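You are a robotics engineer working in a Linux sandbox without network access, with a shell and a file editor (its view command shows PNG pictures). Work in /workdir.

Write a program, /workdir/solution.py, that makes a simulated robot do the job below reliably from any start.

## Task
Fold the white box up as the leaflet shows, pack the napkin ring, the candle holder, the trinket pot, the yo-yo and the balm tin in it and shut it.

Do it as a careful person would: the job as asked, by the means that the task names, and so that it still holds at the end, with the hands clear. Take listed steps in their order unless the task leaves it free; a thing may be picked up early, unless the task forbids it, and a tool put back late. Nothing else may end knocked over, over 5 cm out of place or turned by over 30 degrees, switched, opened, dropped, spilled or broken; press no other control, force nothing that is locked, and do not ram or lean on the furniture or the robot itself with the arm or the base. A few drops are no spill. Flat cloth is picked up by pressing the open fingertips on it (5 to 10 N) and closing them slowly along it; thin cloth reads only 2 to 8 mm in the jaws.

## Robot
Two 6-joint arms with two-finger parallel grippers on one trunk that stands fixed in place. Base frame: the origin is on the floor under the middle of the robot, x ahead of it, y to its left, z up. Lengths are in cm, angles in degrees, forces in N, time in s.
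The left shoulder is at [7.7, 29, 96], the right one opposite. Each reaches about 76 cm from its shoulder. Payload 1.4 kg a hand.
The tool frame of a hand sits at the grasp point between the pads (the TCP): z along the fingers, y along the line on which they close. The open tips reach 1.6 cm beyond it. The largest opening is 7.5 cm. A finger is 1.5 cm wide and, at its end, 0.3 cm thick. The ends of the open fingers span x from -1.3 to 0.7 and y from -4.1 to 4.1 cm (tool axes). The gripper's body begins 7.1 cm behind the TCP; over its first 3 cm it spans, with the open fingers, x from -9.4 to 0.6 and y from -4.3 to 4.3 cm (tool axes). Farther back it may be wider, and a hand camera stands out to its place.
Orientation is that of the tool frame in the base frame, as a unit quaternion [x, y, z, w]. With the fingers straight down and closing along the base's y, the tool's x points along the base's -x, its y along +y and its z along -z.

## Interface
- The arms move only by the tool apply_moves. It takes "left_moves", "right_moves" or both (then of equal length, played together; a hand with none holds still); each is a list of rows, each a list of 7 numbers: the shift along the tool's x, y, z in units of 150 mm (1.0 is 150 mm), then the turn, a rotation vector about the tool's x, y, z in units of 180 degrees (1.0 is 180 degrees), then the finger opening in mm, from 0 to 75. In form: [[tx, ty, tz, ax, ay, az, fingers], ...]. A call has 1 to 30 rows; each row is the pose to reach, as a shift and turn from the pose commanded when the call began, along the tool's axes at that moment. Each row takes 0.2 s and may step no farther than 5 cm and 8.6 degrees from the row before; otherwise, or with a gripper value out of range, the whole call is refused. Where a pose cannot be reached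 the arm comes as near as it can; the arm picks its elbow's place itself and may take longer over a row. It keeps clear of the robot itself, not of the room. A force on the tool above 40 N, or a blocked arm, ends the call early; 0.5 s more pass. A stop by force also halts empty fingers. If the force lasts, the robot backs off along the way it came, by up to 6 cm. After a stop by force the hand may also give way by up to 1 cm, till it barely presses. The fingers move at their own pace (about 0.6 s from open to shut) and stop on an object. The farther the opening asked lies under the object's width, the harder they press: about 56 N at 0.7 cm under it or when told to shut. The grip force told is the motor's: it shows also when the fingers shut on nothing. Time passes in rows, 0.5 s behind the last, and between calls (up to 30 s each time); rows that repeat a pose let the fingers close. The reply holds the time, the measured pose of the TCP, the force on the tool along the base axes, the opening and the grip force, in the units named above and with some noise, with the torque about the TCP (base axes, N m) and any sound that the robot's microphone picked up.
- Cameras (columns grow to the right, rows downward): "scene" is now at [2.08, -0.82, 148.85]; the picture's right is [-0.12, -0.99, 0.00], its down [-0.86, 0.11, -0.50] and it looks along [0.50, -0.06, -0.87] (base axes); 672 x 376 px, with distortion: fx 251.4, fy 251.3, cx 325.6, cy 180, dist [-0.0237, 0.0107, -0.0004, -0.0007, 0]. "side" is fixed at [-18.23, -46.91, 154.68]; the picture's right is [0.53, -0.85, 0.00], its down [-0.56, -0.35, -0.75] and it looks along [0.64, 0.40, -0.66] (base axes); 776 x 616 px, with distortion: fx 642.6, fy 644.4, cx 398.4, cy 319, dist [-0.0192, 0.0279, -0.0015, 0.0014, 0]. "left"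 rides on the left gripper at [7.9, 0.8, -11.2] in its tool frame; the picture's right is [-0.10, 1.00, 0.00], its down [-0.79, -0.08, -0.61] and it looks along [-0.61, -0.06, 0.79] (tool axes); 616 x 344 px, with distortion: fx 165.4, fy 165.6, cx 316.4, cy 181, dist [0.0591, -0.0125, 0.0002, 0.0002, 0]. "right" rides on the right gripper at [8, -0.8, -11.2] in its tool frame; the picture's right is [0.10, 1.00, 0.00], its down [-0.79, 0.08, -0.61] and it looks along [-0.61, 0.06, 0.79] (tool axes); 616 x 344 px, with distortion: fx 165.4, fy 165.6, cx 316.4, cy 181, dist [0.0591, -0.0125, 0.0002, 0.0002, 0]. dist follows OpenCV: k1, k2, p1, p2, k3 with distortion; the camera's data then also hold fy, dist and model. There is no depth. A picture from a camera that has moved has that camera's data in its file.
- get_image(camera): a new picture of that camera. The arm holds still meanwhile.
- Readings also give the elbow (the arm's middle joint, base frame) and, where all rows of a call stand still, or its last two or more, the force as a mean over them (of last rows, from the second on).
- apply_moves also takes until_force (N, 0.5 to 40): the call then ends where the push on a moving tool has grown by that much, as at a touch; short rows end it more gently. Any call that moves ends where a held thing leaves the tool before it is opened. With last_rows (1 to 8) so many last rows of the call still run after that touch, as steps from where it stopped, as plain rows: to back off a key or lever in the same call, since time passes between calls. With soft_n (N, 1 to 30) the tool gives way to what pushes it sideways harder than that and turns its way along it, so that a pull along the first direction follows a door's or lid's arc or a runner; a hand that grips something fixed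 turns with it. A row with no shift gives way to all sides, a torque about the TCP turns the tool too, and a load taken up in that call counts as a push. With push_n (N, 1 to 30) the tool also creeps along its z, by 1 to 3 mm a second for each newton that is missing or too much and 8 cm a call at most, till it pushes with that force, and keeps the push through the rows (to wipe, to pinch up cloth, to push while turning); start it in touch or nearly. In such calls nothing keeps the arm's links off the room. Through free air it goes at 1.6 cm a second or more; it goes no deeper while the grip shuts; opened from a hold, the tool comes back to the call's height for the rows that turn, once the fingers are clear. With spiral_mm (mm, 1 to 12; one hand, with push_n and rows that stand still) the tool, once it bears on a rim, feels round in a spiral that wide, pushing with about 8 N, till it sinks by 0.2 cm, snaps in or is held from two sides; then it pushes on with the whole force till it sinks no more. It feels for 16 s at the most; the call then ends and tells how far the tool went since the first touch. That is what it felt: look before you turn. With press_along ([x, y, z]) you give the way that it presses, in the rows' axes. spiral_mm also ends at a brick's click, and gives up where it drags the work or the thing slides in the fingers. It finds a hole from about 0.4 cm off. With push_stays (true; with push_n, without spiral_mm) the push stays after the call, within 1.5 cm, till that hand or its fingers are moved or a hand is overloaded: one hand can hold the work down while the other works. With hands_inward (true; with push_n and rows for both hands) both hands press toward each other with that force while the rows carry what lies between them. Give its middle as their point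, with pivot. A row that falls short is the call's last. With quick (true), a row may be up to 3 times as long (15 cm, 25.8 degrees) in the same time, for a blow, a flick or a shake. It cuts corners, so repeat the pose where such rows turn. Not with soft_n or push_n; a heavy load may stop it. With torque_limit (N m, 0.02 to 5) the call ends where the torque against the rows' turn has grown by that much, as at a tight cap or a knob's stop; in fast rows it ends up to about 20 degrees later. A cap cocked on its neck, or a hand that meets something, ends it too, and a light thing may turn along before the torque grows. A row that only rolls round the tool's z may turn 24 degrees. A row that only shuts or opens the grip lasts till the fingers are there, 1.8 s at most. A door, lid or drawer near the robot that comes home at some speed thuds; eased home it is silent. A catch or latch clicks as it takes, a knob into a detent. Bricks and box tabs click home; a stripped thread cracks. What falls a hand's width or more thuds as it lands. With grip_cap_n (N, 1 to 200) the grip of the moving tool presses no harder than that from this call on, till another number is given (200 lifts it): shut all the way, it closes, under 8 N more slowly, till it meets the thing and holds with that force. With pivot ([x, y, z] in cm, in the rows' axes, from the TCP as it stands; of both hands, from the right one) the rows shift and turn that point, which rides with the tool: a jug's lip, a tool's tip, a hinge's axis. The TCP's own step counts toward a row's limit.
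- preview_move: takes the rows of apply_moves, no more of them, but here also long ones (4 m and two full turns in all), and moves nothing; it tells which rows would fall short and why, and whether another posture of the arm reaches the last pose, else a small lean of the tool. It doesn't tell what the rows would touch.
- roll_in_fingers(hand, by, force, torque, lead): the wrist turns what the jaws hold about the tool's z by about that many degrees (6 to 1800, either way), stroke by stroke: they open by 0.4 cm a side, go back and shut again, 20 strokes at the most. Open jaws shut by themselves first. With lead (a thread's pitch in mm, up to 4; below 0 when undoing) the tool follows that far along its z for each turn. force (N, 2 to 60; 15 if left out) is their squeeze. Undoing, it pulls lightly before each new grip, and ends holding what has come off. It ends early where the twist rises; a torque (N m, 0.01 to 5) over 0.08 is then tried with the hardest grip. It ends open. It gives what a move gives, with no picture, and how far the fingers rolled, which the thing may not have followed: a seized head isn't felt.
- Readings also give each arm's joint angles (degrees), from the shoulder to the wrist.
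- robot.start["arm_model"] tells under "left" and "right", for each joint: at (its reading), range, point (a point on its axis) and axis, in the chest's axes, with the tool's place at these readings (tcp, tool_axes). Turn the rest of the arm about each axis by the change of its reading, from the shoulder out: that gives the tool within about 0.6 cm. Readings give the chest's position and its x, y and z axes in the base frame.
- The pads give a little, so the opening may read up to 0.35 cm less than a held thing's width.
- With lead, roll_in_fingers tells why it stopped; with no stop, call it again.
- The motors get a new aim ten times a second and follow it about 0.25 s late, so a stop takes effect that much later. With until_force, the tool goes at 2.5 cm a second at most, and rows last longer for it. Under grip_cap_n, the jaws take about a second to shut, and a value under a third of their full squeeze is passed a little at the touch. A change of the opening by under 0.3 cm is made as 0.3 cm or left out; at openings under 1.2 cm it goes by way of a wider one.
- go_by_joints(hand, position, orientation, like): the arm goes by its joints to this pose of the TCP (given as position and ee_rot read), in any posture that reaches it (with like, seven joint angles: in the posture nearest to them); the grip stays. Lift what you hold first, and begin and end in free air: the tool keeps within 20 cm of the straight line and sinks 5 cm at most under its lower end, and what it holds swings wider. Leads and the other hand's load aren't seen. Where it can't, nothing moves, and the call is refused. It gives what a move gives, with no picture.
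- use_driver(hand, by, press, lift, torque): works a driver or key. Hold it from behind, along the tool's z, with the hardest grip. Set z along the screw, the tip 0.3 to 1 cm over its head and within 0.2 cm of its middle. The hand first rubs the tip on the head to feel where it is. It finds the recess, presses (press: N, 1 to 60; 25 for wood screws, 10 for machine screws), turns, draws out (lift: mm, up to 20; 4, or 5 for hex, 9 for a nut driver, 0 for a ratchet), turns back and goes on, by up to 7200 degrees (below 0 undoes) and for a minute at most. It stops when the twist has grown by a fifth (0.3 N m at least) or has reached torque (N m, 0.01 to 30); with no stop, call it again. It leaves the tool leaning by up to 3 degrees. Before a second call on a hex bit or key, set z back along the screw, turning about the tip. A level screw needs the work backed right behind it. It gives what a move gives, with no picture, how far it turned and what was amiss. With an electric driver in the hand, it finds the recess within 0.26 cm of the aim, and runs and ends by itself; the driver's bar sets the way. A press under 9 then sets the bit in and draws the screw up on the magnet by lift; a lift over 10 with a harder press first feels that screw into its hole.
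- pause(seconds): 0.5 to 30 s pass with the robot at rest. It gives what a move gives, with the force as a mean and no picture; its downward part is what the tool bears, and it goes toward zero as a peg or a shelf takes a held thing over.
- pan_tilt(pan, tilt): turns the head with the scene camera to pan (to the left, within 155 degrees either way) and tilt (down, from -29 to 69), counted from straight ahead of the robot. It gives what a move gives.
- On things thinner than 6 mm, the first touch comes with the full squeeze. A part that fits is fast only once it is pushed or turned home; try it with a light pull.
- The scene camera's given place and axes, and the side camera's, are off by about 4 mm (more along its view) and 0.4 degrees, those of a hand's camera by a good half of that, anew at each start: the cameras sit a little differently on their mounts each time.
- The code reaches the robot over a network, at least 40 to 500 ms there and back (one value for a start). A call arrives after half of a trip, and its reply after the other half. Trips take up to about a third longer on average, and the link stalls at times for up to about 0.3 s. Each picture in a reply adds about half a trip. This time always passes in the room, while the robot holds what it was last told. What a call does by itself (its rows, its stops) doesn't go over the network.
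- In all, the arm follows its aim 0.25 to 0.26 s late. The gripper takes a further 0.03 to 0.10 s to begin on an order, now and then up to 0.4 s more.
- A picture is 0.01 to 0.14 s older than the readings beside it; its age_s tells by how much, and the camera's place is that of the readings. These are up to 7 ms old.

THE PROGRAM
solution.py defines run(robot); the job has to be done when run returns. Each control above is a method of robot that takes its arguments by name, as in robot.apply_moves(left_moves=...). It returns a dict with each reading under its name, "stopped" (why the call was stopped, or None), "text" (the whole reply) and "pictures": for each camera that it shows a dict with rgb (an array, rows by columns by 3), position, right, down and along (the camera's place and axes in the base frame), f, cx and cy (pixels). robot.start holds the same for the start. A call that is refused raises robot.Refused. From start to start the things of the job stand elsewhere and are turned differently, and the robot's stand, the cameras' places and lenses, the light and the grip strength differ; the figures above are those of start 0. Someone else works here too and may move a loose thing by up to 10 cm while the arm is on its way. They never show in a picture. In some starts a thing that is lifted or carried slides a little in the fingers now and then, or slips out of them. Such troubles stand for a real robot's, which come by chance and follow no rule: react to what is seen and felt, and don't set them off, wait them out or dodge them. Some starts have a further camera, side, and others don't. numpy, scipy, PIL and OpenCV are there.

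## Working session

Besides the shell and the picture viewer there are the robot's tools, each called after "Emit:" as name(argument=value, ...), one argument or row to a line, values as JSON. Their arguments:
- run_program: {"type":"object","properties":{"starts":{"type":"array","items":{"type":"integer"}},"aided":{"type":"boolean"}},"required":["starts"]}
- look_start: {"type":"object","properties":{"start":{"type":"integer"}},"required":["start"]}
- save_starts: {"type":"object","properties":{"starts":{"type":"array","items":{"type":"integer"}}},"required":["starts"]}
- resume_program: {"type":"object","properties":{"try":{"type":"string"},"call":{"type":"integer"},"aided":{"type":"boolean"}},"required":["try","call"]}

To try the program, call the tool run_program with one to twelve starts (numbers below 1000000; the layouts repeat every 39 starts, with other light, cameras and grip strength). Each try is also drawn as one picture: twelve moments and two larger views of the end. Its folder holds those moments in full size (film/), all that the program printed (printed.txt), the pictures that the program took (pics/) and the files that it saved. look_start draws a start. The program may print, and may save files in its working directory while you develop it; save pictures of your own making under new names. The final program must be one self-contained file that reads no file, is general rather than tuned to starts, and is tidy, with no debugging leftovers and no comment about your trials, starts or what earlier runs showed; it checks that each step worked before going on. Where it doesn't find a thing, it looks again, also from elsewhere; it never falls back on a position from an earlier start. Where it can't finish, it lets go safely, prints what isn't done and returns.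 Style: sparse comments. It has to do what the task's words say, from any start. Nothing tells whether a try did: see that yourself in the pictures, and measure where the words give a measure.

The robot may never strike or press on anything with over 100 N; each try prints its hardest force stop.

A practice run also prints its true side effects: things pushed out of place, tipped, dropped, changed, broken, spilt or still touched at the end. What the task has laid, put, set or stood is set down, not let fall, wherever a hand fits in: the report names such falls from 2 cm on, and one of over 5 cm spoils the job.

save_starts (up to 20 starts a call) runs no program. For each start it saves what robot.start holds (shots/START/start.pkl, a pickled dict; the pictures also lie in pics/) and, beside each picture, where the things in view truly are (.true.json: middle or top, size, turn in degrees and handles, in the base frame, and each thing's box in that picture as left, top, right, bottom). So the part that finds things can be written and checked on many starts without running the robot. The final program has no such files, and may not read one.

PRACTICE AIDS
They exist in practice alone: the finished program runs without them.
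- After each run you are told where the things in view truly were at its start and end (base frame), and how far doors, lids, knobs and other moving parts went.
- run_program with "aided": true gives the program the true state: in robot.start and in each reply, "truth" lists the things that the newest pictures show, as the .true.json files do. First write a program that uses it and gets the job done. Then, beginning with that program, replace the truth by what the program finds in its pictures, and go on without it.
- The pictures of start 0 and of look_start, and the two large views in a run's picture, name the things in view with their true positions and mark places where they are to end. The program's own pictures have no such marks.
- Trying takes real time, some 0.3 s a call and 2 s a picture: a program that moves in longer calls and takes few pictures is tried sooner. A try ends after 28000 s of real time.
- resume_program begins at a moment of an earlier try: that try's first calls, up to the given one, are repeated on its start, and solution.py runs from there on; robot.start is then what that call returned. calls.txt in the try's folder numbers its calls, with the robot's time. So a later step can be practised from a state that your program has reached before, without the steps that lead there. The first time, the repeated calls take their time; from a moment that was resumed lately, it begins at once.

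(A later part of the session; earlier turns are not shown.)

```bash
cd /workdir; ls; wc -l src/*.py; diff -r src src_082
```

```text
an1.py
an10.py
an11.py
an12.py
an2.py
an3.py
an4.py
an5.py
an6.py
an7.py
an8.py
an9.py
arm.py
bot.py
bound.pkl
box.py
build.sh
cal.pkl
cals.py
cam.py
col.py
crop.py
dry.py
dry2.py
dry3.py
dry_a.txt
e1.py
e10.py
e11.py
e12.py
e13.py
e2.py
e20.py
e21.py
e22.py
e23.py
e24.py
e25.py
e26.py
e3.py
e4.py
e5.py
e6.py
e7.py
e8.py
e9.py
ed.py
final_081.py
flatfit.py
gaps.pkl
geo.py
harness.py
head.py
kin.py
last.sh
later.pkl
lay.py
layouts.pkl
lib0.py
m.png
m40.png
m41.png
mk.sh
model.py
mont.py
mont2.py
ov.sh
p1.py
p10.py
p11.py
p12.py
p13.py
p14.py
p2.py
p3.py
p4.py
p5.py
p6.py
p7.py
p8.py
p9.py
pics
prim.py
rep.py
rp.py
runs
s1.py
s2.py
sec.sh
see.py
shots
sightings.pkl
sol_r.py
solution.py
src
src_054
src_055
src_065
src_066
src_070
src_072
src_073
src_074
src_076
src_080
src_082
start0
t1.py
t10.py
t11.py
t12.py
t13.py
t14.py
t15.py
t16.py
t17.py
t18.py
t19.py
t2.py
t20.py
t21.py
t22.py
t23.py
t24.py
t25.py
t26.py
t27.py
t28.py
t29.py
t3.py
t30.py
t31.py
t32.py
t33.py
t34.py
t35.py
t36.py
t37.py
t4.py
t40.py
t41.py
t42.py
t43.py
t45.py
t5.py
t6.py
t7.py
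t8.py
t9.py
tp.py
tq.py
tr.py
truecal.pkl
truefit.pkl
v
vs.py
vt.py
x.py
x1.py
x2.py
x3.py
x4.py
x41.py
x42.py
x43.py
x44.py
x5.py
x6.py
    33 src/00_head.py
    79 src/10_kin.py
    84 src/20_box.py
   281 src/30_see.py
    80 src/35_room.py
   149 src/40_arm.py
   163 src/50_rig.py
   231 src/60_hands.py
   268 src/70_fold.py
   227 src/74_pack.py
   169 src/77_close.py
   227 src/80_main.py
    53 src/99_dev.py
  2044 total
diff -r src/77_close.py src_082/77_close.py
66,69c66
<         arm.move(box.pose(0, 17.3, 13, roll(-68)), box.pose(0, 12, 15.5, roll(-66)), step=1.2, hold=1)
<         DEV.say('arc', 'back', 'lid', arms=[arm])  #D
<         # sliding toward the crease while it pushes, the finger would fold the lid and hook the wings on the ears
<         arm.move(box.pose(0, 15.5, 12, roll(-68)), (self.behind_lid(50, 18, 4.5), box.B @ roll(-65)), step=1.2)
---
>         arm.move(box.pose(0, 15, 12, roll(-68)), box.pose(0, 11, 10.5, roll(-65)), step=1.2, hold=1, force=box.B @ [0, -3, 0])
diff -r src/80_main.py src_082/80_main.py
161,162d160
<             if self.lid_touched and box.a['back'] + box.a['lid'] < 112:
<                 self.clear_walls()
```

```bash
cd /workdir; cp final_081.py solution.py; cat src/77_close.py; cat src/80_main.py
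```

```text
# ---------------------------------------------------------------- shutting

LID_OUTLOOK = 0, -14, 14, roll(55)


class Closer(Packer):
    def behind_lid(self, back, lid, r=4.8):
        return self.box.on('lid', 0, 13.02 + r, -.2, back=back, lid=lid)

    def look_at_lid(self, states):
        """From above a lid ajar looks shut, so the right hand looks along it too. The first state is the likeliest."""
        def fitting(angles):
            box, seen = copy.deepcopy(self.box), [copy.copy(view) for view in views]
            box.a['back'], box.a['lid'], box.a['flap'] = angles
            fit(seen, box, np.r_[1, 1, 2, [3 if name in ('back', 'lid', 'flap') else 1 for name in NAMES[1:]]], [8, 5, 3, 2, 2])
            return outline_support(seen, box) * (1.1 if angles is states[0] else 1), box

        views, support, box = [self.view('scene'), self.view('right')], 0, self.box
        for _ in range(2):
            support, box = max((support, box), *map(fitting, states), key=lambda result: result[0])
            log('   lid', support, *[f"{box.a[n]:.0f} ({DEV.now(n)})" for n in ('back', 'lid', 'flap')])  #D
            if support < 60:
                self.look('scene', loose={'back': (-4, 100)})
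                raise Moved('the box has moved')
            self.box.c, self.box.yaw = box.c, box.yaw
        self.box.a.update({name: box.a[name] for name in ('back', 'lid', 'flap')})

    def find_lid(self):
        self.park(self.left)
        self.hover(self.right, *self.box.pose(*LID_OUTLOOK), grip=0, height=14)
        ajar = (0, 0), (16, 2), (40, 8), (57, 5), (55, 25), (52, 52), (70, 52), (90, 58), (90, 70)
        self.look_at_lid([(88, 92, 87), (88, 86, 92), (88, 79, 96)] + [(*lid, flap) for lid in ajar for flap in (30, 49, 66)])

    def lift_lid(self):
        """Lift back wall and lid by the flap, so that a finger fits under them."""
        arm, box = self.left, self.box
        DEV.step('lift', 'flap', 'lid', 'back')  #D

        def pinch(share, out=2.4):
            back, lid, flap = 42 * share, 28 * share, box.a['flap'] - 8 * share
            return box.on('flap', 0, 27.8 + out, back=back, lid=lid, flap=flap), box.B @ roll(back + lid + flap - 90, 25)

        self.hover(arm, *pinch(0, 8), grip=25)
        self.look('left', loose={'flap': (box.a['flap'] - 14, box.a['flap'] + 14)})
        arm.move(pinch(0, 8), pinch(0, 5.5), hold=2, cap=10)
        arm.true_up()
        arm.move(pinch(0), step=.8)
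        arm.move(grip=0, hold=6)
        DEV.say('pinched', 'flap', arms=[arm])  #D
        if not .1 < arm.width < 1:
            raise Failed('the flap is not in the fingers')
        arm.move(*map(pinch, np.linspace(.1, 1, 10)), step=1.2, turn=4, hold=2)
        DEV.say('lifted', 'back', 'lid', 'flap', arms=[arm])  #D
        arm.move(*map(pinch, np.linspace(.9, .5, 5)), step=1.5, turn=5)
        arm.move(grip=30, hold=3)
        arm.move(pinch(.47, 7))
        box.a.update(back=16, lid=2, flap=box.a['flap'] - 1)

    def raise_lid(self):
        """Stand the back wall up once, so that it stays half way, and remain behind the lid."""
        arm, box = self.left, self.box
        DEV.step('raise', 'flap', 'lid', 'back', 'wing L', 'wing R')  #D
        arm.trim = np.zeros(6)
        arm.move(box.pose(0, 35, 12, roll(-30)), box.pose(0, 33, 3, roll(-55)), grip=0, cap=200)
        arm.move(box.pose(0, 25, 2, roll(-57)), box.pose(0, 23, 6, roll(-64)), box.pose(0, 21, 9, roll(-68)), step=1.2)
        arm.move(box.pose(0, 17.3, 13, roll(-68)), box.pose(0, 12, 15.5, roll(-66)), step=1.2, hold=1)
        DEV.say('arc', 'back', 'lid', arms=[arm])  #D
        # sliding toward the crease while it pushes, the finger would fold the lid and hook the wings on the ears
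        arm.move(box.pose(0, 15.5, 12, roll(-68)), (self.behind_lid(50, 18, 4.5), box.B @ roll(-65)), step=1.2)
        arm.move((self.behind_lid(66, 29, 4.5), box.B @ roll(-62)), (self.behind_lid(80, 32, 4.5), box.B @ roll(-60)),
                 step=.6, hold=2, force=box.B @ [0, -5, -1])
        DEV.say('up', 'back', 'lid')  #D
        arm.move((self.behind_lid(50, 18, 4.5), box.B @ roll(-65)), step=1, hold=1, force=NOTHING)
        box.a.update(back=57, lid=3)

    def straddle(self, slope):
        """One fingertip on the back wall and one on the lid, which rises by slope."""
        top, low = self.behind_lid(90, 90 - slope), self.box.at(0, 8.1, 4.2)
        _, y, z = (top - low) @ self.box.B
        return (top + low) / 2, self.box.B @ roll(np.degrees(np.arctan2(-z, -y))), 10 * math.hypot(y, z)

    def bring_lid_over(self):
        """The right fingers keep the box from sliding while the left ones tip the lid over it."""
        left, right, box = self.left, self.right, self.box
        DEV.step('over', 'flap', 'lid', 'back', 'front', 'wing L', 'wing R')  #D

        def pose(back, lid, swing, width):
            R = box.B @ roll(-swing)
            return self.behind_lid(back, lid) + R[:, 1] * width / 2, R, width * 10

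        self.rise(right)
        right.move(box.pose(0, -13, 10, roll(40)), box.pose(0, -10.5, 4.2, roll(55)), step=2, hold=2)
        right.true_up()
        right.to(box.at(0, -8.3, 4.2), step=.6, hold=1)
        left.move(*(pose(50, 14, 65, width) for width in (1.5, 3, 4.5, 6)), step=.5, hold=1)
        for stage, down in (((85, 25, 60, 6.6), 1), ((90, 42, 56, 6.6), 2), ((90, 55, 47, 6), 3)):
            self.play({left: left.plan(pose(*stage), step=.6, turn=3, hold=2, force=box.B @ [0, -3, -down]),
                       right: right.plan(hold=2, force=box.B @ [0, 3, 0])})
            DEV.say(stage, 'back', 'lid')  #D
        left.move(self.straddle(31), step=.5, turn=3, hold=2, force=box.B @ [0, -4, -3])
        self.play({left: left.plan(hold=2, force=box.B @ [0, -1, -3]),
                   right: right.plan(box.pose(0, -13, 6, roll(55)), box.pose(*LID_OUTLOOK), hold=2, force=NOTHING)})
        self.look_at_lid([(*lid, box.a['flap']) for lid in ((90, 58), (90, 40), (86, 68), (88, 80))])

    def tuck(self):
        """The right jaws bend the flap under and take the lid down, the left ones push back and finish."""
        left, right, box = self.left, self.right, self.box
        DEV.step('tuck', 'flap', 'lid', 'back', 'front', 'wing L', 'wing R')  #D
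        slope, rest, R = 180 - box.a['back'] - box.a['lid'], box.a['flap'], box.B @ roll(55)

        def at_flap(slope, flap, off=.15):
            return box.on('flap', 0, 30.3, -off, back=90, lid=90 - slope, flap=flap) + R[:, 1] * 1.5, R

        def push(slope, flap, left_slope, down=0):
            size = min(.5 * (flap - rest), crease_moment(.5, flap)) / 2.5
            c, s = cos_sin(slope)
            self.play({left: left.plan(self.straddle(left_slope), step=.3, turn=2, hold=3, force=box.B @ [0, -size * c, -3]),
                       right: right.plan(at_flap(slope, flap), step=.3, hold=3, force=box.B @ [0, c, -.7 * s] * size - Z * down)})
            DEV.say(f'e{slope:.0f} f{flap:.0f}', 'back', 'lid', 'flap')  #D

        if not 20 < slope < 42:
            raise Failed('the lid does not come over')
        right.move(at_flap(slope, rest, 1.2), grip=30, hold=2)
        right.true_up()
        right.contact = TIP - Y * 1.5
        for flap in (rest, 75, 95, 112):
            push(slope, max(flap, rest), 31)
        for stage in ((22, 110, 25, 1), (17, 107, 20, 2), (14, 104, 16, 3), (12, 102, 13, 3)):
            push(*stage)
        self.play({left: left.plan(hold=4, force=box.B @ [0, -2, -6]),
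                   right: right.plan((at_flap(12, 90, 1.5)[0] + Z * .3, R), step=.3, hold=2, force=NOTHING)})
        DEV.say('let go', 'back', 'lid', 'flap')  #D
        right.move(box.pose(0, -11, 11, roll(45)), grip=0)
        left.move(self.straddle(3), step=.3, turn=2, hold=3, force=box.B @ [0, -2, -7])
        DEV.say('down', 'back', 'lid', 'flap')  #D
        box.a.update(lid=88, flap=90)

    def press_lid(self):
        left, right, box = self.left, self.right, self.box
        DEV.step('press', 'flap', 'lid', 'back', 'front', 'rim', 'inner', 'wing L', 'wing R')  #D
        right.contact = TIP
        right.move(box.pose(0, -5.3, 10, roll(30)), grip=0, hold=2)
        right.true_up()
        for z in (8.8, 8, 7.2, 6.5, 5.9, 5.3):
            right.to(box.at(0, -5.3, z), step=.5, hold=2)
            DEV.say(f'z{z}', 'back', 'lid', 'flap', arms=[right])  #D
            blocked = right.pose()[0][2] - right.aim[0][2] > .55
            if blocked:
                right.to(box.at(0, -5.3, 12), step=1)
                break
        DEV.say('pressed', 'back', 'lid', 'flap')  #D
        if left.force.any():
            left.move(force=NOTHING, hold=1)
            left.move((left.aim[0] + box.B @ [0, 2, 3], left.aim[1]), box.pose(0, 18, 14, roll(-20)))
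        if blocked:
            raise Failed('something is under the lid')
        box.a.update(back=89, lid=91, flap=89)

    def press_rim(self):
        """Towing the box by its front wall works the tabs up a little."""
        arm, box, R = self.right, self.box, rot(Y, -5) @ lean(90, -4)
        DEV.step('rim', 'flap', 'lid', 'back', 'front', 'rim', 'inner')  #D
        arm.move(box.pose(0, -7.55, 11, R), box.pose(0, -7.55, 7.2, R), hold=2)
        arm.true_up()
        arm.to(box.at(0, -7.55, 5.6), step=.3)
        arm.press(26, hold=4)
        DEV.say('press', 'front', 'rim', 'inner', arms=[arm])  #D
        arm.top_up(29)
        DEV.say('top up', 'front', 'rim', 'inner', arms=[arm])  #D


# ---------------------------------------------------------------- the job

# for work at the box's near side, far side and front: its least x, and its least distance from the leaflet
NEAR, FAR, FRONT = (38.2, 14), (37.4, 16.5), (38.2, 12.5)
SHUTTING_Y = -1.5
# panel: the side of the box that the hands need room on, where the left hand waits, where the right one holds
SWEEPS = {'side L': (NEAR, (-11, 8, 0, lean(-85, 30)), (4, -2, 78, 40)), 'side R': (FAR, (11, 10, 0, lean(-90, 30)), (-3, -2.5, 72, 38)),
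          'wing L': (NEAR, (-11, 28, 0, lean(-85, 30)), (3, 17, 72, 29)), 'wing R': (FAR, (11, 30, 0, lean(-90, 30)), (-4, 16, 76, 31)),
          'flap': (NEAR, (0, 36, 0, lean(-45, 25)), (-4, 16, 76, 31))}


class Job(Closer):
    def __init__(self, robot):
        super().__init__(robot)
        self.room, self.folding_y, self.loose = None, 18., {}
        self.locked = self.lid_touched = False
        self.things, self.packed, self.carried, self.dropped = {}, {}, None, None

    def survey(self):
        DEV.step('survey')  #D
        self.park(*self.arms)
        for pan, tilt in ((10, 60), (25, 55), (-5, 55)):
            self.call('pan_tilt', pan=pan, tilt=tilt)
            view = self.view('scene')
            if self.find_box(view, places(42, 15, 21, 33, 1.5), np.arange(-180, 180, 6)):
                break
        else:
            raise Failed('I cannot find the box')
        self.note_place(view)
        self.room = Room(view, self.box)
        self.learn_arm(self.left, 4)
        self.learn_arm(self.right, 5)
        self.room = Room(self.view('scene'), self.box)
        self.folding_y = self.within_reach(np.clip(self.room.right + 43, 18, 21), (7.5, -3.8, 3.3), lean(86, 44), 43)

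    def within_reach(self, y, at, R, bend):
        """Lessen the box's y till the right hand gets to this place on it with its elbow bent so far."""
        for y in y - np.arange(0, 5, .5):
            if self.right.bend(np.add(at, [39, y, TABLE]), R) > bend:
                break
        return y

    def span(self, y, side):
        """The range of x in which the box leaves the hands room between the robot and the leaflet."""
        leaflet = self.room.far[abs(self.room.ys - y) < 9].min()
        high = min(41, leaflet - side[1])
        return min(side[0], high - 1.6), high

    def station(self, y, side, work_y=0):
        low, high = self.span(y + work_y, side)
        askew = 4 if self.locked or self.box.a['front'] < 20 else 14
        for _ in range(3):
            if low < self.box.c[0] < high and abs(self.box.c[1] - y) < 1.5 and abs(self.box.yaw) < askew:
                return
            (self.tow if self.locked else self.drag)(max(low + .8, high - 2), y)
        raise Failed('the box does not slide into place')

    def clear_things(self):
        """Get the things out of the blank's way, and to where the right hand can take them."""
        y = self.folding_y
        first, last, _ = self.route(self.span(y, NEAR)[0] + .8, y)

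        def clear(feet):
            aside = feet[:, 1] < y - np.interp(feet[:, 0], [26, 28, 39, 42], [27.5, 26.2, 26.2, 24.5])
            return aside & (np.min([box.distance(feet) for box in first + last], 0) > 4.2)

        def anywhere(feet):
            return (self.box.distance(feet) > 4.2) & (np.min([np.linalg.norm(feet - p, axis=1) for p in self.things.values()], 0) > 5)

        self.locate(list(THINGS))
        for _ in range(14):
            amiss = [name for name, foot in sorted(self.things.items(), key=lambda item: item[1][1])
                     if not clear(foot[None] - Y * .7)[0] or not self.best_grip(name, foot, [self.right], [TILTS[name]])]
            if not amiss:
                return
            if not any(self.shift(name, fits) for fits in (clear, anywhere) for name in amiss):
                break
        self.folding_y = min(21, y + 1)
        raise Failed(f'I cannot get the {amiss[0]} out of the way')

    def lay_out(self):
        self.clear_things()
        self.station(self.folding_y, NEAR)
        self.park(*self.arms)
        self.look('scene')
        self.note_place(self.view('scene'))
        self.learn_arm(self.right, 4)
        self.learn_arm(self.left, 6)

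    def station_for(self, name):
        side = FAR if name.endswith('R') else NEAR
        if name == 'flap' or 'wing' in name:
            self.station(self.within_reach(SHUTTING_Y, (3, 17, 0), lean(72, 29), 47), side, 22)
        else:
            self.station(self.folding_y, side)

    def crease(self, name):
        if self.box.a[name] < LEAST_PRY[name]:
            self.station_for(name)
            self.park(self.right)
            self.pry(name)

    def fold(self, name, peak, least, hardest=28):
        more = 0
        for _ in range(5):
            if self.box.a[name] < least:
                self.crease(name)
                self.station_for(name)
                self.hover(self.left, *self.box.pose(*SWEEPS[name][1]))
                self.steady(self.right, *np.subtract(SWEEPS[name][2], np.multiply([0, 1.2, 8, 0], self.crowded)))
                self.sweep(name, peak + more, hardest + more)
                more += 3.5 * (self.box.a[name] > .7 * least)
        if self.box.a[name] < least - 5:
            raise Failed(f'the {name} springs back')

    def turn_in(self, name):
        for gap in (1.6, 1.3, 1.2):
            if self.box.a[name] < 77:
                self.station_for(name)
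                if 'back' in name:
                    self.hover(self.left, *self.box.pose(0, 12, 0, lean(-75, 44)))
                    self.steady(self.right, 0, -5.5, 85, 35)
                else:
                    self.hover(self.right, *self.box.pose(0, -16, 0, lean(90, 44)))
                    self.steady(self.left, 0, 3.7, -88, 31)
                self.fold_ear(self.left if 'back' in name else self.right, name, gap)
        if self.box.a[name] < 70:
            raise Failed(f'the {name} springs back')

    def lock_front(self):
        if not self.locked:
            if self.box.a['front'] < 20:
                self.crease('inner')
            self.station(self.folding_y, FRONT)
            self.hover(self.right, *self.box.pose(0, -16, 0, lean(90, 44)), height=11)
            self.steady(self.left, 0, 3.7, -88, 31)
            self.look_at_sides()
            self.ease_out('side R')
            self.ease_out('side L')
            self.roll_front()
            self.seat_tabs()

    def put_in(self, name):
        self.station(self.folding_y - 10, FRONT)
        self.park(self.left)
        if name not in self.things:
            if not self.look_inside(name):
                self.locate([name])
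            elif not (name == self.dropped and self.can_retake(name)):
                return
        self.pack(name)

    def shut(self):
        box = self.box
        if self.lid_touched:
            self.find_lid()
        if box.a['back'] + box.a['lid'] < 163:
            self.station(SHUTTING_Y, NEAR, 22)
            if self.lid_touched and box.a['back'] + box.a['lid'] < 112:
                self.clear_walls()
            self.hover(self.left, *box.pose(0, 36, 0, roll(-37, 25)), height=11)
            if box.a['back'] + box.a['lid'] < 112:
                x, y, z = max(((*p[:2], p[2] + THINGS[name][1]) for name, p in self.packed.items()),
                              key=lambda top: 5 * top[2] - math.hypot(*top[:2]))
                self.steady(self.right, x, y, 88, 42, force=18, z=z)
            self.lid_touched = True
            if box.a['back'] < 35:
                self.lift_lid()
            self.raise_lid()
            self.bring_lid_over()
            self.tuck()
        for press in (self.press_lid, self.press_rim):
            press()
            self.find_lid()
            if box.a['back'] < 82 or box.a['back'] + box.a['lid'] < 176:
                raise Failed('the lid does not stay shut')
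        self.park(self.right)

    def let_go(self):
        if self.carried:
            (arm, p, R), self.carried = self.carried, None
            self.rise(arm, 8)
            arm.swing(*self.above(arm, p, R, 8))
            arm.to(p, step=1, hold=2)
        self.withdraw()

    def attempt(self, step, *arguments):
        """Do a step; where it goes wrong, let go, look at the box anew and begin it again."""
        self.loose, self.crowded = {}, 0
        for count in range(7):
            try:
                if count:
                    self.let_go()
                if count and self.room and not self.lid_touched:
                    self.look('scene', loose={name: (min(0, low), max(110, high)) for name, (low, high) in self.loose.items()})
                return step(*arguments)
            except (Failed, ValueError) as why:
                log('  FAILED', repr(why))  #D
                DEV.failed()  #D
                reason = why
        raise reason

    def run(self):
        steps = [('find the box', self.survey), ('make room', self.clear_things), ('lay the blank out', self.lay_out)]
        steps += [(f'crease the {name}', self.crease, name) for name in ('inner', 'side R', 'side L')]
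        steps += [(f'fold up the {name}', self.fold, name, 159, 82, 20) for name in ('side L', 'side R')]
        steps += [(f'turn in the {name}', self.turn_in, name) for name in EAR_AZIMUTHS]
        steps += [('lock the front wall', self.lock_front)]
        steps += [(f'pack the {name}', self.put_in, name) for name in THINGS]
        steps += [(f'crease the {name}', self.crease, name) for name in ('flap', 'wing R', 'wing L')]
        steps += [(f'fold in the {name}', self.fold, name, 174, 88) for name in ('wing L', 'wing R')]
        steps += [('fold in the flap', self.fold, 'flap', 100, 42), ('make room for it', self.clear_walls), ('shut the lid', self.shut)]
        for k, (_, step, *arguments) in enumerate(steps):
            try:
                self.attempt(step, *arguments)
            except (Failed, ValueError) as why:
                print(f'Stopped because {why}. Not done: ' + '; '.join(text for text, *_ in steps[k:]))
                with contextlib.suppress(Failed):
                    self.let_go()
                return
        print('The box is folded, packed and shut.')


def run(robot):
    Job(robot).run()
```

```bash
cd /workdir; cat src/30_see.py; cat x44.py; cat x43.py; cat build.sh
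```

```text
# ---------------------------------------------------------------- seeing

def cuboid(*spans):
    return np.stack(np.meshgrid(*spans), -1).reshape(-1, 3)


def tube(a, b, r):
    d = unit(np.subtract(b, a))
    u = unit(np.cross(d, [.3, .5, .8]))
    turn = np.linspace(0, 2 * np.pi, 10, endpoint=False)[:, None]
    ring = r * (u * np.cos(turn) + np.cross(d, u) * np.sin(turn))
    return np.concatenate([ring + p for p in np.linspace(a, b, 6)])


FINGER = np.array([[x, y, 1.6 - h] for h in (0, .7, 1.4, 2.2, 3.2, 4.4, 5.7, 7.1, 8.7)
                   for x in np.linspace(.75, max(-9.2, -.7 - 1.2 * h), 2 + int(h)) for y in (0, min(2.8, .35 + .345 * h))])
PLATFORM = cuboid(np.linspace(-10, 15.3, 6), np.linspace(-42, 42, 12), (83.5, 89))


def arm_parts(hand, q, width):
    """Convex lumps that together cover an arm."""
    p, R, joints, axes = chain(hand, q)
    side = SIDE[hand]
    finger = FINGER + Y * width / 2
    tool = [finger, finger * [1, -1, 1], cuboid(np.linspace(-9.4, .8, 6), (-4.6, 0, 4.6), (-10.5, -7.1)),
            tube((-4.4, 0, -10), (-4.4, 0, -21), 3.6),
            cuboid((6.6, 10.2), (.8 * side - 1.8, .8 * side + 1.8), (-13.8, -10.2)),
            tube((-1, 0, -15), (8, .8 * side, -12.5), 1)]
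    elbow = joints[2]
    bend = elbow + rot(Z, -side * q[0]) @ rot(Y, q[1] + q[2] - 90) @ [2, 0, 6]
    links = [tube(joints[1] - Z * 6, elbow, 3.8), tube(elbow * 1.4 - bend * .4, bend * 1.4 - elbow * .4, 4.8),
             tube(bend, joints[3], 3.6), tube(joints[3], joints[4], 3.6), tube(joints[4], joints[4] + side * axes[4] * 9, 3.3)]
    return [part @ R.T + p for part in tool] + links


class View:
    """A picture, its camera's pose and what the robot itself hides in it."""

    def __init__(self, picture, p, R, slack, parts=()):
        self.rgb = picture['rgb'].astype(np.float32)
        self.p, self.R, self.slack = p, R, np.repeat(slack, 3)
        self.f = np.array([picture['f'], picture.get('fy', picture['f'])])
        self.centre = np.array([picture['cx'], picture['cy']])
        self.dist = np.array(picture.get('dist', np.zeros(5)), float)
        red, green, blue = np.moveaxis(cv2.blur(self.rgb, (5, 5)), 2, 0) + 1
        brown = (red > 1.35 * blue) & (red > 1.12 * green) & (red < 1.8 * green) & (red > 50)
        self.wood = np.median(self.rgb[brown], 0) if brown.sum() > 500 else np.array([130., 90, 62])
        # zero on wood, lit or shaded, and about one on lit card
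        pale = self.rgb[..., 2] / self.wood[2] - self.rgb[..., 0] / self.wood[0]
        self.pale = cv2.GaussianBlur(pale, (0, 0), .7) / 1.4
        red, green, blue = np.moveaxis(np.log((self.rgb + 4) / (self.wood + 4)), 2, 0)
        self.tint = cv2.GaussianBlur(np.dstack([red - green, blue - green, green]).astype(np.float32), (0, 0), .6)
        self.hidden = np.zeros(pale.shape, np.uint8)
        for part in parts:
            uv, ok = self.project(part)
            if ok.sum() > 2:
                cv2.fillConvexPoly(self.hidden, cv2.convexHull(uv[ok].astype(np.int32)), 1)
        self.hidden = cv2.dilate(self.hidden, np.ones((7, 7), np.uint8))
        self.hidden[:2] = self.hidden[-2:] = self.hidden[:, :2] = self.hidden[:, -2:] = 1

    def project(self, P):
        Q = (P - self.p) @ self.R
        xy = Q[..., :2] / np.maximum(Q[..., 2:], 1e-3)
        r = np.sum(xy ** 2, -1, keepdims=True)
        ok = (Q[..., 2] > 1) & (r[..., 0] < 12)
        k1, k2, p1, p2, k3 = self.dist
        r = np.minimum(r, 4.5)
        t = np.array([p2, p1])
        bent = xy * (1 + k1 * r + k2 * r ** 2 + k3 * r ** 3 + 2 * (xy @ t)[..., None]) + t * r
        return np.clip(bent * self.f + self.centre, -2000, 2000), ok

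    def shows(self, P):
        uv, ok = self.project(P)
        h, w = self.hidden.shape
        i = np.clip(np.rint(uv), 0, [w - 1, h - 1]).astype(int)
        return uv, ok & (self.hidden[i[..., 1], i[..., 0]] == 0)

    def sample(self, uv, image=None):
        image = self.pale if image is None else image
        return map_coordinates(image, [uv[..., 1], uv[..., 0]], order=1, mode='nearest')

    def nudge(self, step):
        self.p = self.p + step[:3]
        self.R = turned(step[3:]) @ self.R

    def tints(self, P):
        """Redness, blueness and brightness beside the table's at these points, and which of them the picture shows."""
        uv, ok = self.shows(P)
        return np.stack([self.sample(uv, plane) for plane in np.moveaxis(self.tint, 2, 0)], -1), ok


def likeness(tints, tint, spread):
    return np.exp(-np.sum(((tints - tint) / spread) ** 2, -1) / 2)


def build_outline():
    """Points along all panel edges: panel, place, direction, and whether it is a crease."""
    rows, walls = [], np.zeros((len(PANELS), 10, 3))
    for k, (name, (parent, at, axis, poly)) in enumerate(PANELS.items()):
        poly = np.array(poly)
        hull = ConvexHull(poly).equations
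        walls[k, :len(hull)] = hull
        for a, b in zip(poly, np.roll(poly, -1, 0)):
            length = np.linalg.norm(b - a)
            along = (b - a) / length
            for t in np.arange(.3, length - .25, .45):
                p = a + along * t
                on = lambda at, axis: abs((p - at) @ [axis[1], -axis[0]]) < .01
                crease = parent is not None and on(at, axis)
                if crease or not any(v[0] == name and on(v[1], v[2]) for v in PANELS.values()):
                    rows.append([k, *p, 0, *along, 0, crease])
    rows = np.array(rows)
    return rows[:, 0].astype(int), rows[:, 1:4], rows[:, 4:7], rows[:, 7] > 0, walls


EDGE_PANEL, EDGE_AT, EDGE_ALONG, EDGE_CREASE, PANEL_WALLS = build_outline()


def lineage(name):
    return [] if name == 'floor' else [name] + lineage(PANELS[name][0])


MOVED_BY = np.array([[hinge in lineage(name) for hinge in NAMES] for name in NAMES])


def moved_by(hinges):
    return MOVED_BY[:, [NAMES.index(name) for name in hinges]].any(1)


def card_along(origin, P, Rs, ts):
    """How far along the rays through P each panel is met, with P at 1."""
    o = np.einsum('kij,ki->kj', Rs, origin - ts)
    d = np.einsum('kij,ni->nkj', Rs, P - origin)
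    t = -o[:, 2] / np.where(abs(d[..., 2]) < 1e-9, 1e-9, d[..., 2])
    xy = o[:, :2] + t[..., None] * d[..., :2]
    within = (np.einsum('nkj,kej->nke', xy, PANEL_WALLS[..., :2]) + PANEL_WALLS[..., 2]).max(2) <= 1e-6
    return np.where(within & (t > 0), t, np.inf)


def edges_in_view(view, frames, only=None, masked=True):
    """Where the picture should step down from card: panel, point, pixel, outward normal, and whether to the table."""
    Rs, ts = (np.array([frames[n][i] for n in NAMES]) for i in (0, 1))
    pick = np.ones(len(EDGE_PANEL), bool) if only is None else only[EDGE_PANEL]
    k, crease = EDGE_PANEL[pick], EDGE_CREASE[pick]
    mid = np.einsum('nij,nj->ni', Rs[k], EDGE_AT[pick]) + ts[k]
    along = np.einsum('nij,nj->ni', Rs[k], EDGE_ALONG[pick])
    ray = mid - view.p
    depth = np.linalg.norm(ray, axis=1, keepdims=True)
    face = -Rs[k, :, 2] * np.sign(np.sum(Rs[k, :, 2] * ray, 1, keepdims=True))
    outward = np.cross(along, Rs[k, :, 2])
    across = np.cross(ray, along)
    across *= np.sign(np.sum(across * outward, 1, keepdims=True)) / (np.linalg.norm(across, axis=1, keepdims=True) + 1e-9)
    pixel = depth / view.f[0]
    P = mid + CARD / 2 * np.where(crease[:, None], across, face)
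    inner = card_along(view.p, mid - across * pixel * 1.2, Rs, ts)
    outer = card_along(view.p, mid + across * (pixel * 2 + .15), Rs, ts).min(1)
    outer[crease] = np.minimum(outer[crease], card_along(view.p, (mid + across * .3)[crease], Rs, ts).min(1))
    own = inner[np.arange(len(k)), k]
    bare = np.isinf(outer) & np.isfinite(own) & (inner.min(1) > np.where(np.isfinite(own), own, 0) - .35 / depth[:, 0])
    # against other card only a cut edge shows, as a dark strip
    strip = ~crease & (-np.sum(outward * ray, 1) > .5 * depth[:, 0]) & np.isfinite(outer) & (outer > 1 + 1 / depth[:, 0])
    strip &= np.where(k[:, None] == np.arange(len(NAMES)), np.inf, inner).min(1) > 1 - .1 / depth[:, 0]
    k, P, along, across, bare = (np.r_[a[bare | strip & np.isfinite(own)], b[strip]] for a, b in (
        (k, k), (P, mid - CARD / 2 * face), (along, along), (across, -across), (bare, bare)))
    uv, ok = view.shows(P) if masked else view.project(P)
    n = (view.project(P + .05 * along)[0] - uv)[:, ::-1] * [1, -1]
    n *= np.sign(np.sum(n * (view.project(P + .05 * across)[0] - uv), 1, keepdims=True))
    n /= np.linalg.norm(n, axis=1, keepdims=True) + 1e-9
    return k[ok], P[ok], uv[ok], n[ok], bare[ok]


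def nearest_steps(view, uv, n, reach):
    """Offset along each normal to the best step down, and its height."""
    s = np.arange(-reach - 2, reach + 2.01, .5)
    line = view.sample(uv[:, None] + s[:, None] * n[:, None])
    step, s = line[:, :-4] - line[:, 4:], s[2:-2]
    peak = (step[:, 1:-1] >= step[:, :-2]) & (step[:, 1:-1] > step[:, 2:])
    merit = np.where(peak, np.minimum(step[:, 1:-1], .35) * np.exp(-(s[1:-1] / reach) ** 2), 0)
    i, j = np.arange(len(uv)), merit.argmax(1) + 1
    a, b, c = step[i, j - 1], step[i, j], step[i, j + 1]
    return s[j] + .25 * np.clip((a - c) / np.minimum(a - 2 * b + c, -1e-6), -1, 1), b * (merit.max(1, initial=0) > 0)


def fit(views, box, play, reaches, only=None):
    """Move box, creases and cameras till the edges lie on the pictures.

    play: how unsure x, y, yaw and each crease are. Returns the share and count of
    matched edge points, and the information matrix.
    """
    sure = np.concatenate([play] + [v.slack for v in views]) ** -2.
    total = np.zeros(len(sure))
    for reach in reaches:
        frames = box.frames()
        axes = np.array([frames[n][0] @ PANELS[n][2] for n in NAMES[1:]])
        pivots = np.array([box.on(n, *PANELS[n][1]) for n in NAMES[1:]])
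        H, g, matched, expected = np.diag(sure), -sure * total, 0, 1
        for i, view in enumerate(views):
            k, P, uv, n, bare = edges_in_view(view, frames, only)
            off, height = nearest_steps(view, uv, n, reach)
            D = np.stack([np.sum((view.project(P + .01 * e)[0] - uv) * n, 1) for e in (X, Y, Z)], 1) * 100
            J = np.zeros((len(P), len(sure)))
            J[:, :2], J[:, 2] = D[:, :2], np.radians(np.cross(P - box.c, D)[:, 2])
            J[:, 3:17] = np.radians(np.sum(np.cross(P[:, None] - pivots, D[:, None]) * axes, 2)) * MOVED_BY[k, 1:]
            J[:, 17 + 6 * i:23 + 6 * i] = -np.c_[D, np.radians(np.cross(P - view.p, D))]
            w = np.clip((height - .05) / .25, 0, 1) / (1 + (off / max(.5, reach / 3)) ** 2) / max(1, reach / 3) ** 2
            H, g = H + J.T * w @ J, g + J.T @ (w * off)
            found = (abs(off) < 1.2) & (height > .07)
            matched, expected = matched + found.sum(), expected + np.sum(found | bare)
        step = np.linalg.solve(H, g)
        total += step
        box.c, box.yaw = box.c + [*step[:2], 0], box.yaw + step[2]
        for name, d in zip(NAMES[1:], step[3:17]):
            box.a[name] += d
        for view, d in zip(views, step[17:].reshape(-1, 6)):
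            view.nudge(d)
    return matched / expected, matched, H


def scan(views, box, name, low, high, only):
    """The crease angle that the pictures support best."""
    angles = np.arange(low, high + 1, 2.)
    support = np.zeros(len(angles))
    for i, a in enumerate(angles):
        frames = box.frames(**{name: a})
        for view in views:
            uv, n = edges_in_view(view, frames, only)[2:4]
            step = view.sample(uv - n) - view.sample(uv + n)
            support[i] += np.sum(np.clip(step / .2, -.3, 1) - .2)
    return angles[support.argmax()]


def outline_support(views, box):
    """How many more points of the box's outline the pictures show than not."""
    support = 0
    for view in views:
        _, _, uv, n, bare = edges_in_view(view, box.frames())
        off, height = nearest_steps(view, uv[bare], n[bare], 2)
        support += np.sum(np.where((abs(off) < 1.2) & (height > .07), 1, -1))
    return support


def search(view, box, centres, yaws, gap=3):
    """Try the box in many places of one picture and leave it in the best."""
    soft = np.clip(cv2.GaussianBlur(view.pale, (0, 0), gap / 3) / .35, 0, 1)
    best = -np.inf, box.c, box.yaw
    for box.yaw in yaws:
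        _, P, _, n, _ = edges_in_view(view, box.frames(), masked=False)
        P, n = P[::len(P) // 80 + 1], n[::len(P) // 80 + 1] * gap
        uv, ok = view.shows(P + (centres - box.c)[:, None])
        score = np.mean((view.sample(uv - n, soft) - view.sample(uv + n, soft) - .15) * ok, 1)
        best = max(best, (score.max(), centres[score.argmax()], box.yaw), key=lambda b: b[0])
    score, box.c, box.yaw = best
    return score


def places(x, y, half_x, half_y, step):
    return cuboid(np.arange(x - half_x, x + half_x + .01, step), np.arange(y - half_y, y + half_y + .01, step), [TABLE])


def straighten(view, box):
    """The view from a camera of unknown error, turned till the box fits; also what fit returns."""
    soft = np.clip(cv2.GaussianBlur(view.pale, (0, 0), 2.5) / .35, 0, 1)
    turns = cuboid(np.arange(-12, 12.1, 1.5), np.arange(-12, 12.1, 1.5), np.arange(-9, 10, 3)) @ view.R.T
    _, P, uv, n, _ = edges_in_view(view, box.frames(), masked=False)
    pick = np.flatnonzero((abs(uv - view.centre) < view.centre + 40).all(1))[::3]
    pivot = view.p + view.R[:, 1] * 8
    uv, ok = view.shows((P[pick] - pivot) @ turned(turns) + pivot)
    score = np.sum((view.sample(uv - 5 * n[pick], soft) - view.sample(uv + 5 * n[pick], soft) - .15) * ok, 1) / (ok.sum(1) + 20)
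    best = None
    for turn in [np.zeros(3), *turns[np.argsort(-score)[:24:2]]]:
        trial = copy.copy(view)
        trial.slack = np.repeat([1.5, 4.], 3)
        trial.nudge(np.r_[(turned(turn) - np.eye(3)) @ (view.p - pivot), turn])
        result = trial, *fit([trial], copy.deepcopy(box), np.r_[.01, .01, .01, np.full(14, .2)], [14, 11, 9, 6, 4, 3, 2, 2])
        if best is None or result[1] > best[1]:
            best = result
        if best[1] > .88:
            break
    return best


_scan=scan
def scan(views, box, name, low, high, only):
    old=_scan(views, box, name, low, high, only)
    angles = np.arange(low, high + 1, 2.)
    support = np.zeros(len(angles))
    for view in views:
        others = edges_in_view(view, box.frames(), ~moved_by([name]))[2]
        for i, a in enumerate(angles):
            uv, n = edges_in_view(view, box.frames(**{name: a}), only)[2:4]
            step = view.sample(uv - n) - view.sample(uv + n)
            own = np.linalg.norm(uv[:, None] - others, axis=2).min(1, initial=9) > 2.5
            support[i] += np.sum(np.clip(step / .2, -.3, np.where(own, 1, .2)) - .2)
    t=DEV.now(name); far=abs(angles-t)>25
    log('SCAN',name.replace(' ','_'),DEV.tag.split()[0],t,old,angles[support.argmax()],round(support[abs(angles-t)<16].max(initial=-9)-support[far].max(initial=-9),1),len(views))
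    return old
MAXFAIL=4
STOP='zz'
_mv=Arm.move
def _mv2(s,*way,**how):
    _mv(s,*way,**how)
    if DEV.tag in('raise',) and s.hand=='left' and DEV.n>=685 and way:
        t=DEV.T
        log('   >',s.rig.box.local(s.pose()[0]),'F',s.rig.last['left_wrist_force'],*[f'{n} {DEV.now(n)}' for n in('back','lid','flap','back ear L','back ear R')],t['white box']['centre'])
Arm.move=_mv2
#!/bin/bash
# build.sh [extra.py|-] [try tapeidx]   dev build;  build.sh final
cd /workdir
if [ "$1" = final ]; then cat src/[0-8]*.py | grep -v '#D$' > solution.py; exit; fi
cat src/[0-8]*.py > solution.py
if [ -n "$1" ] && [ "$1" != - ]; then cat $1 >> solution.py; fi
if [ -n "$2" ]; then echo "RESUME=('$2',$3)" >> solution.py; else echo "RESUME=None" >> solution.py; fi
cat src/99_dev.py >> solution.py
```

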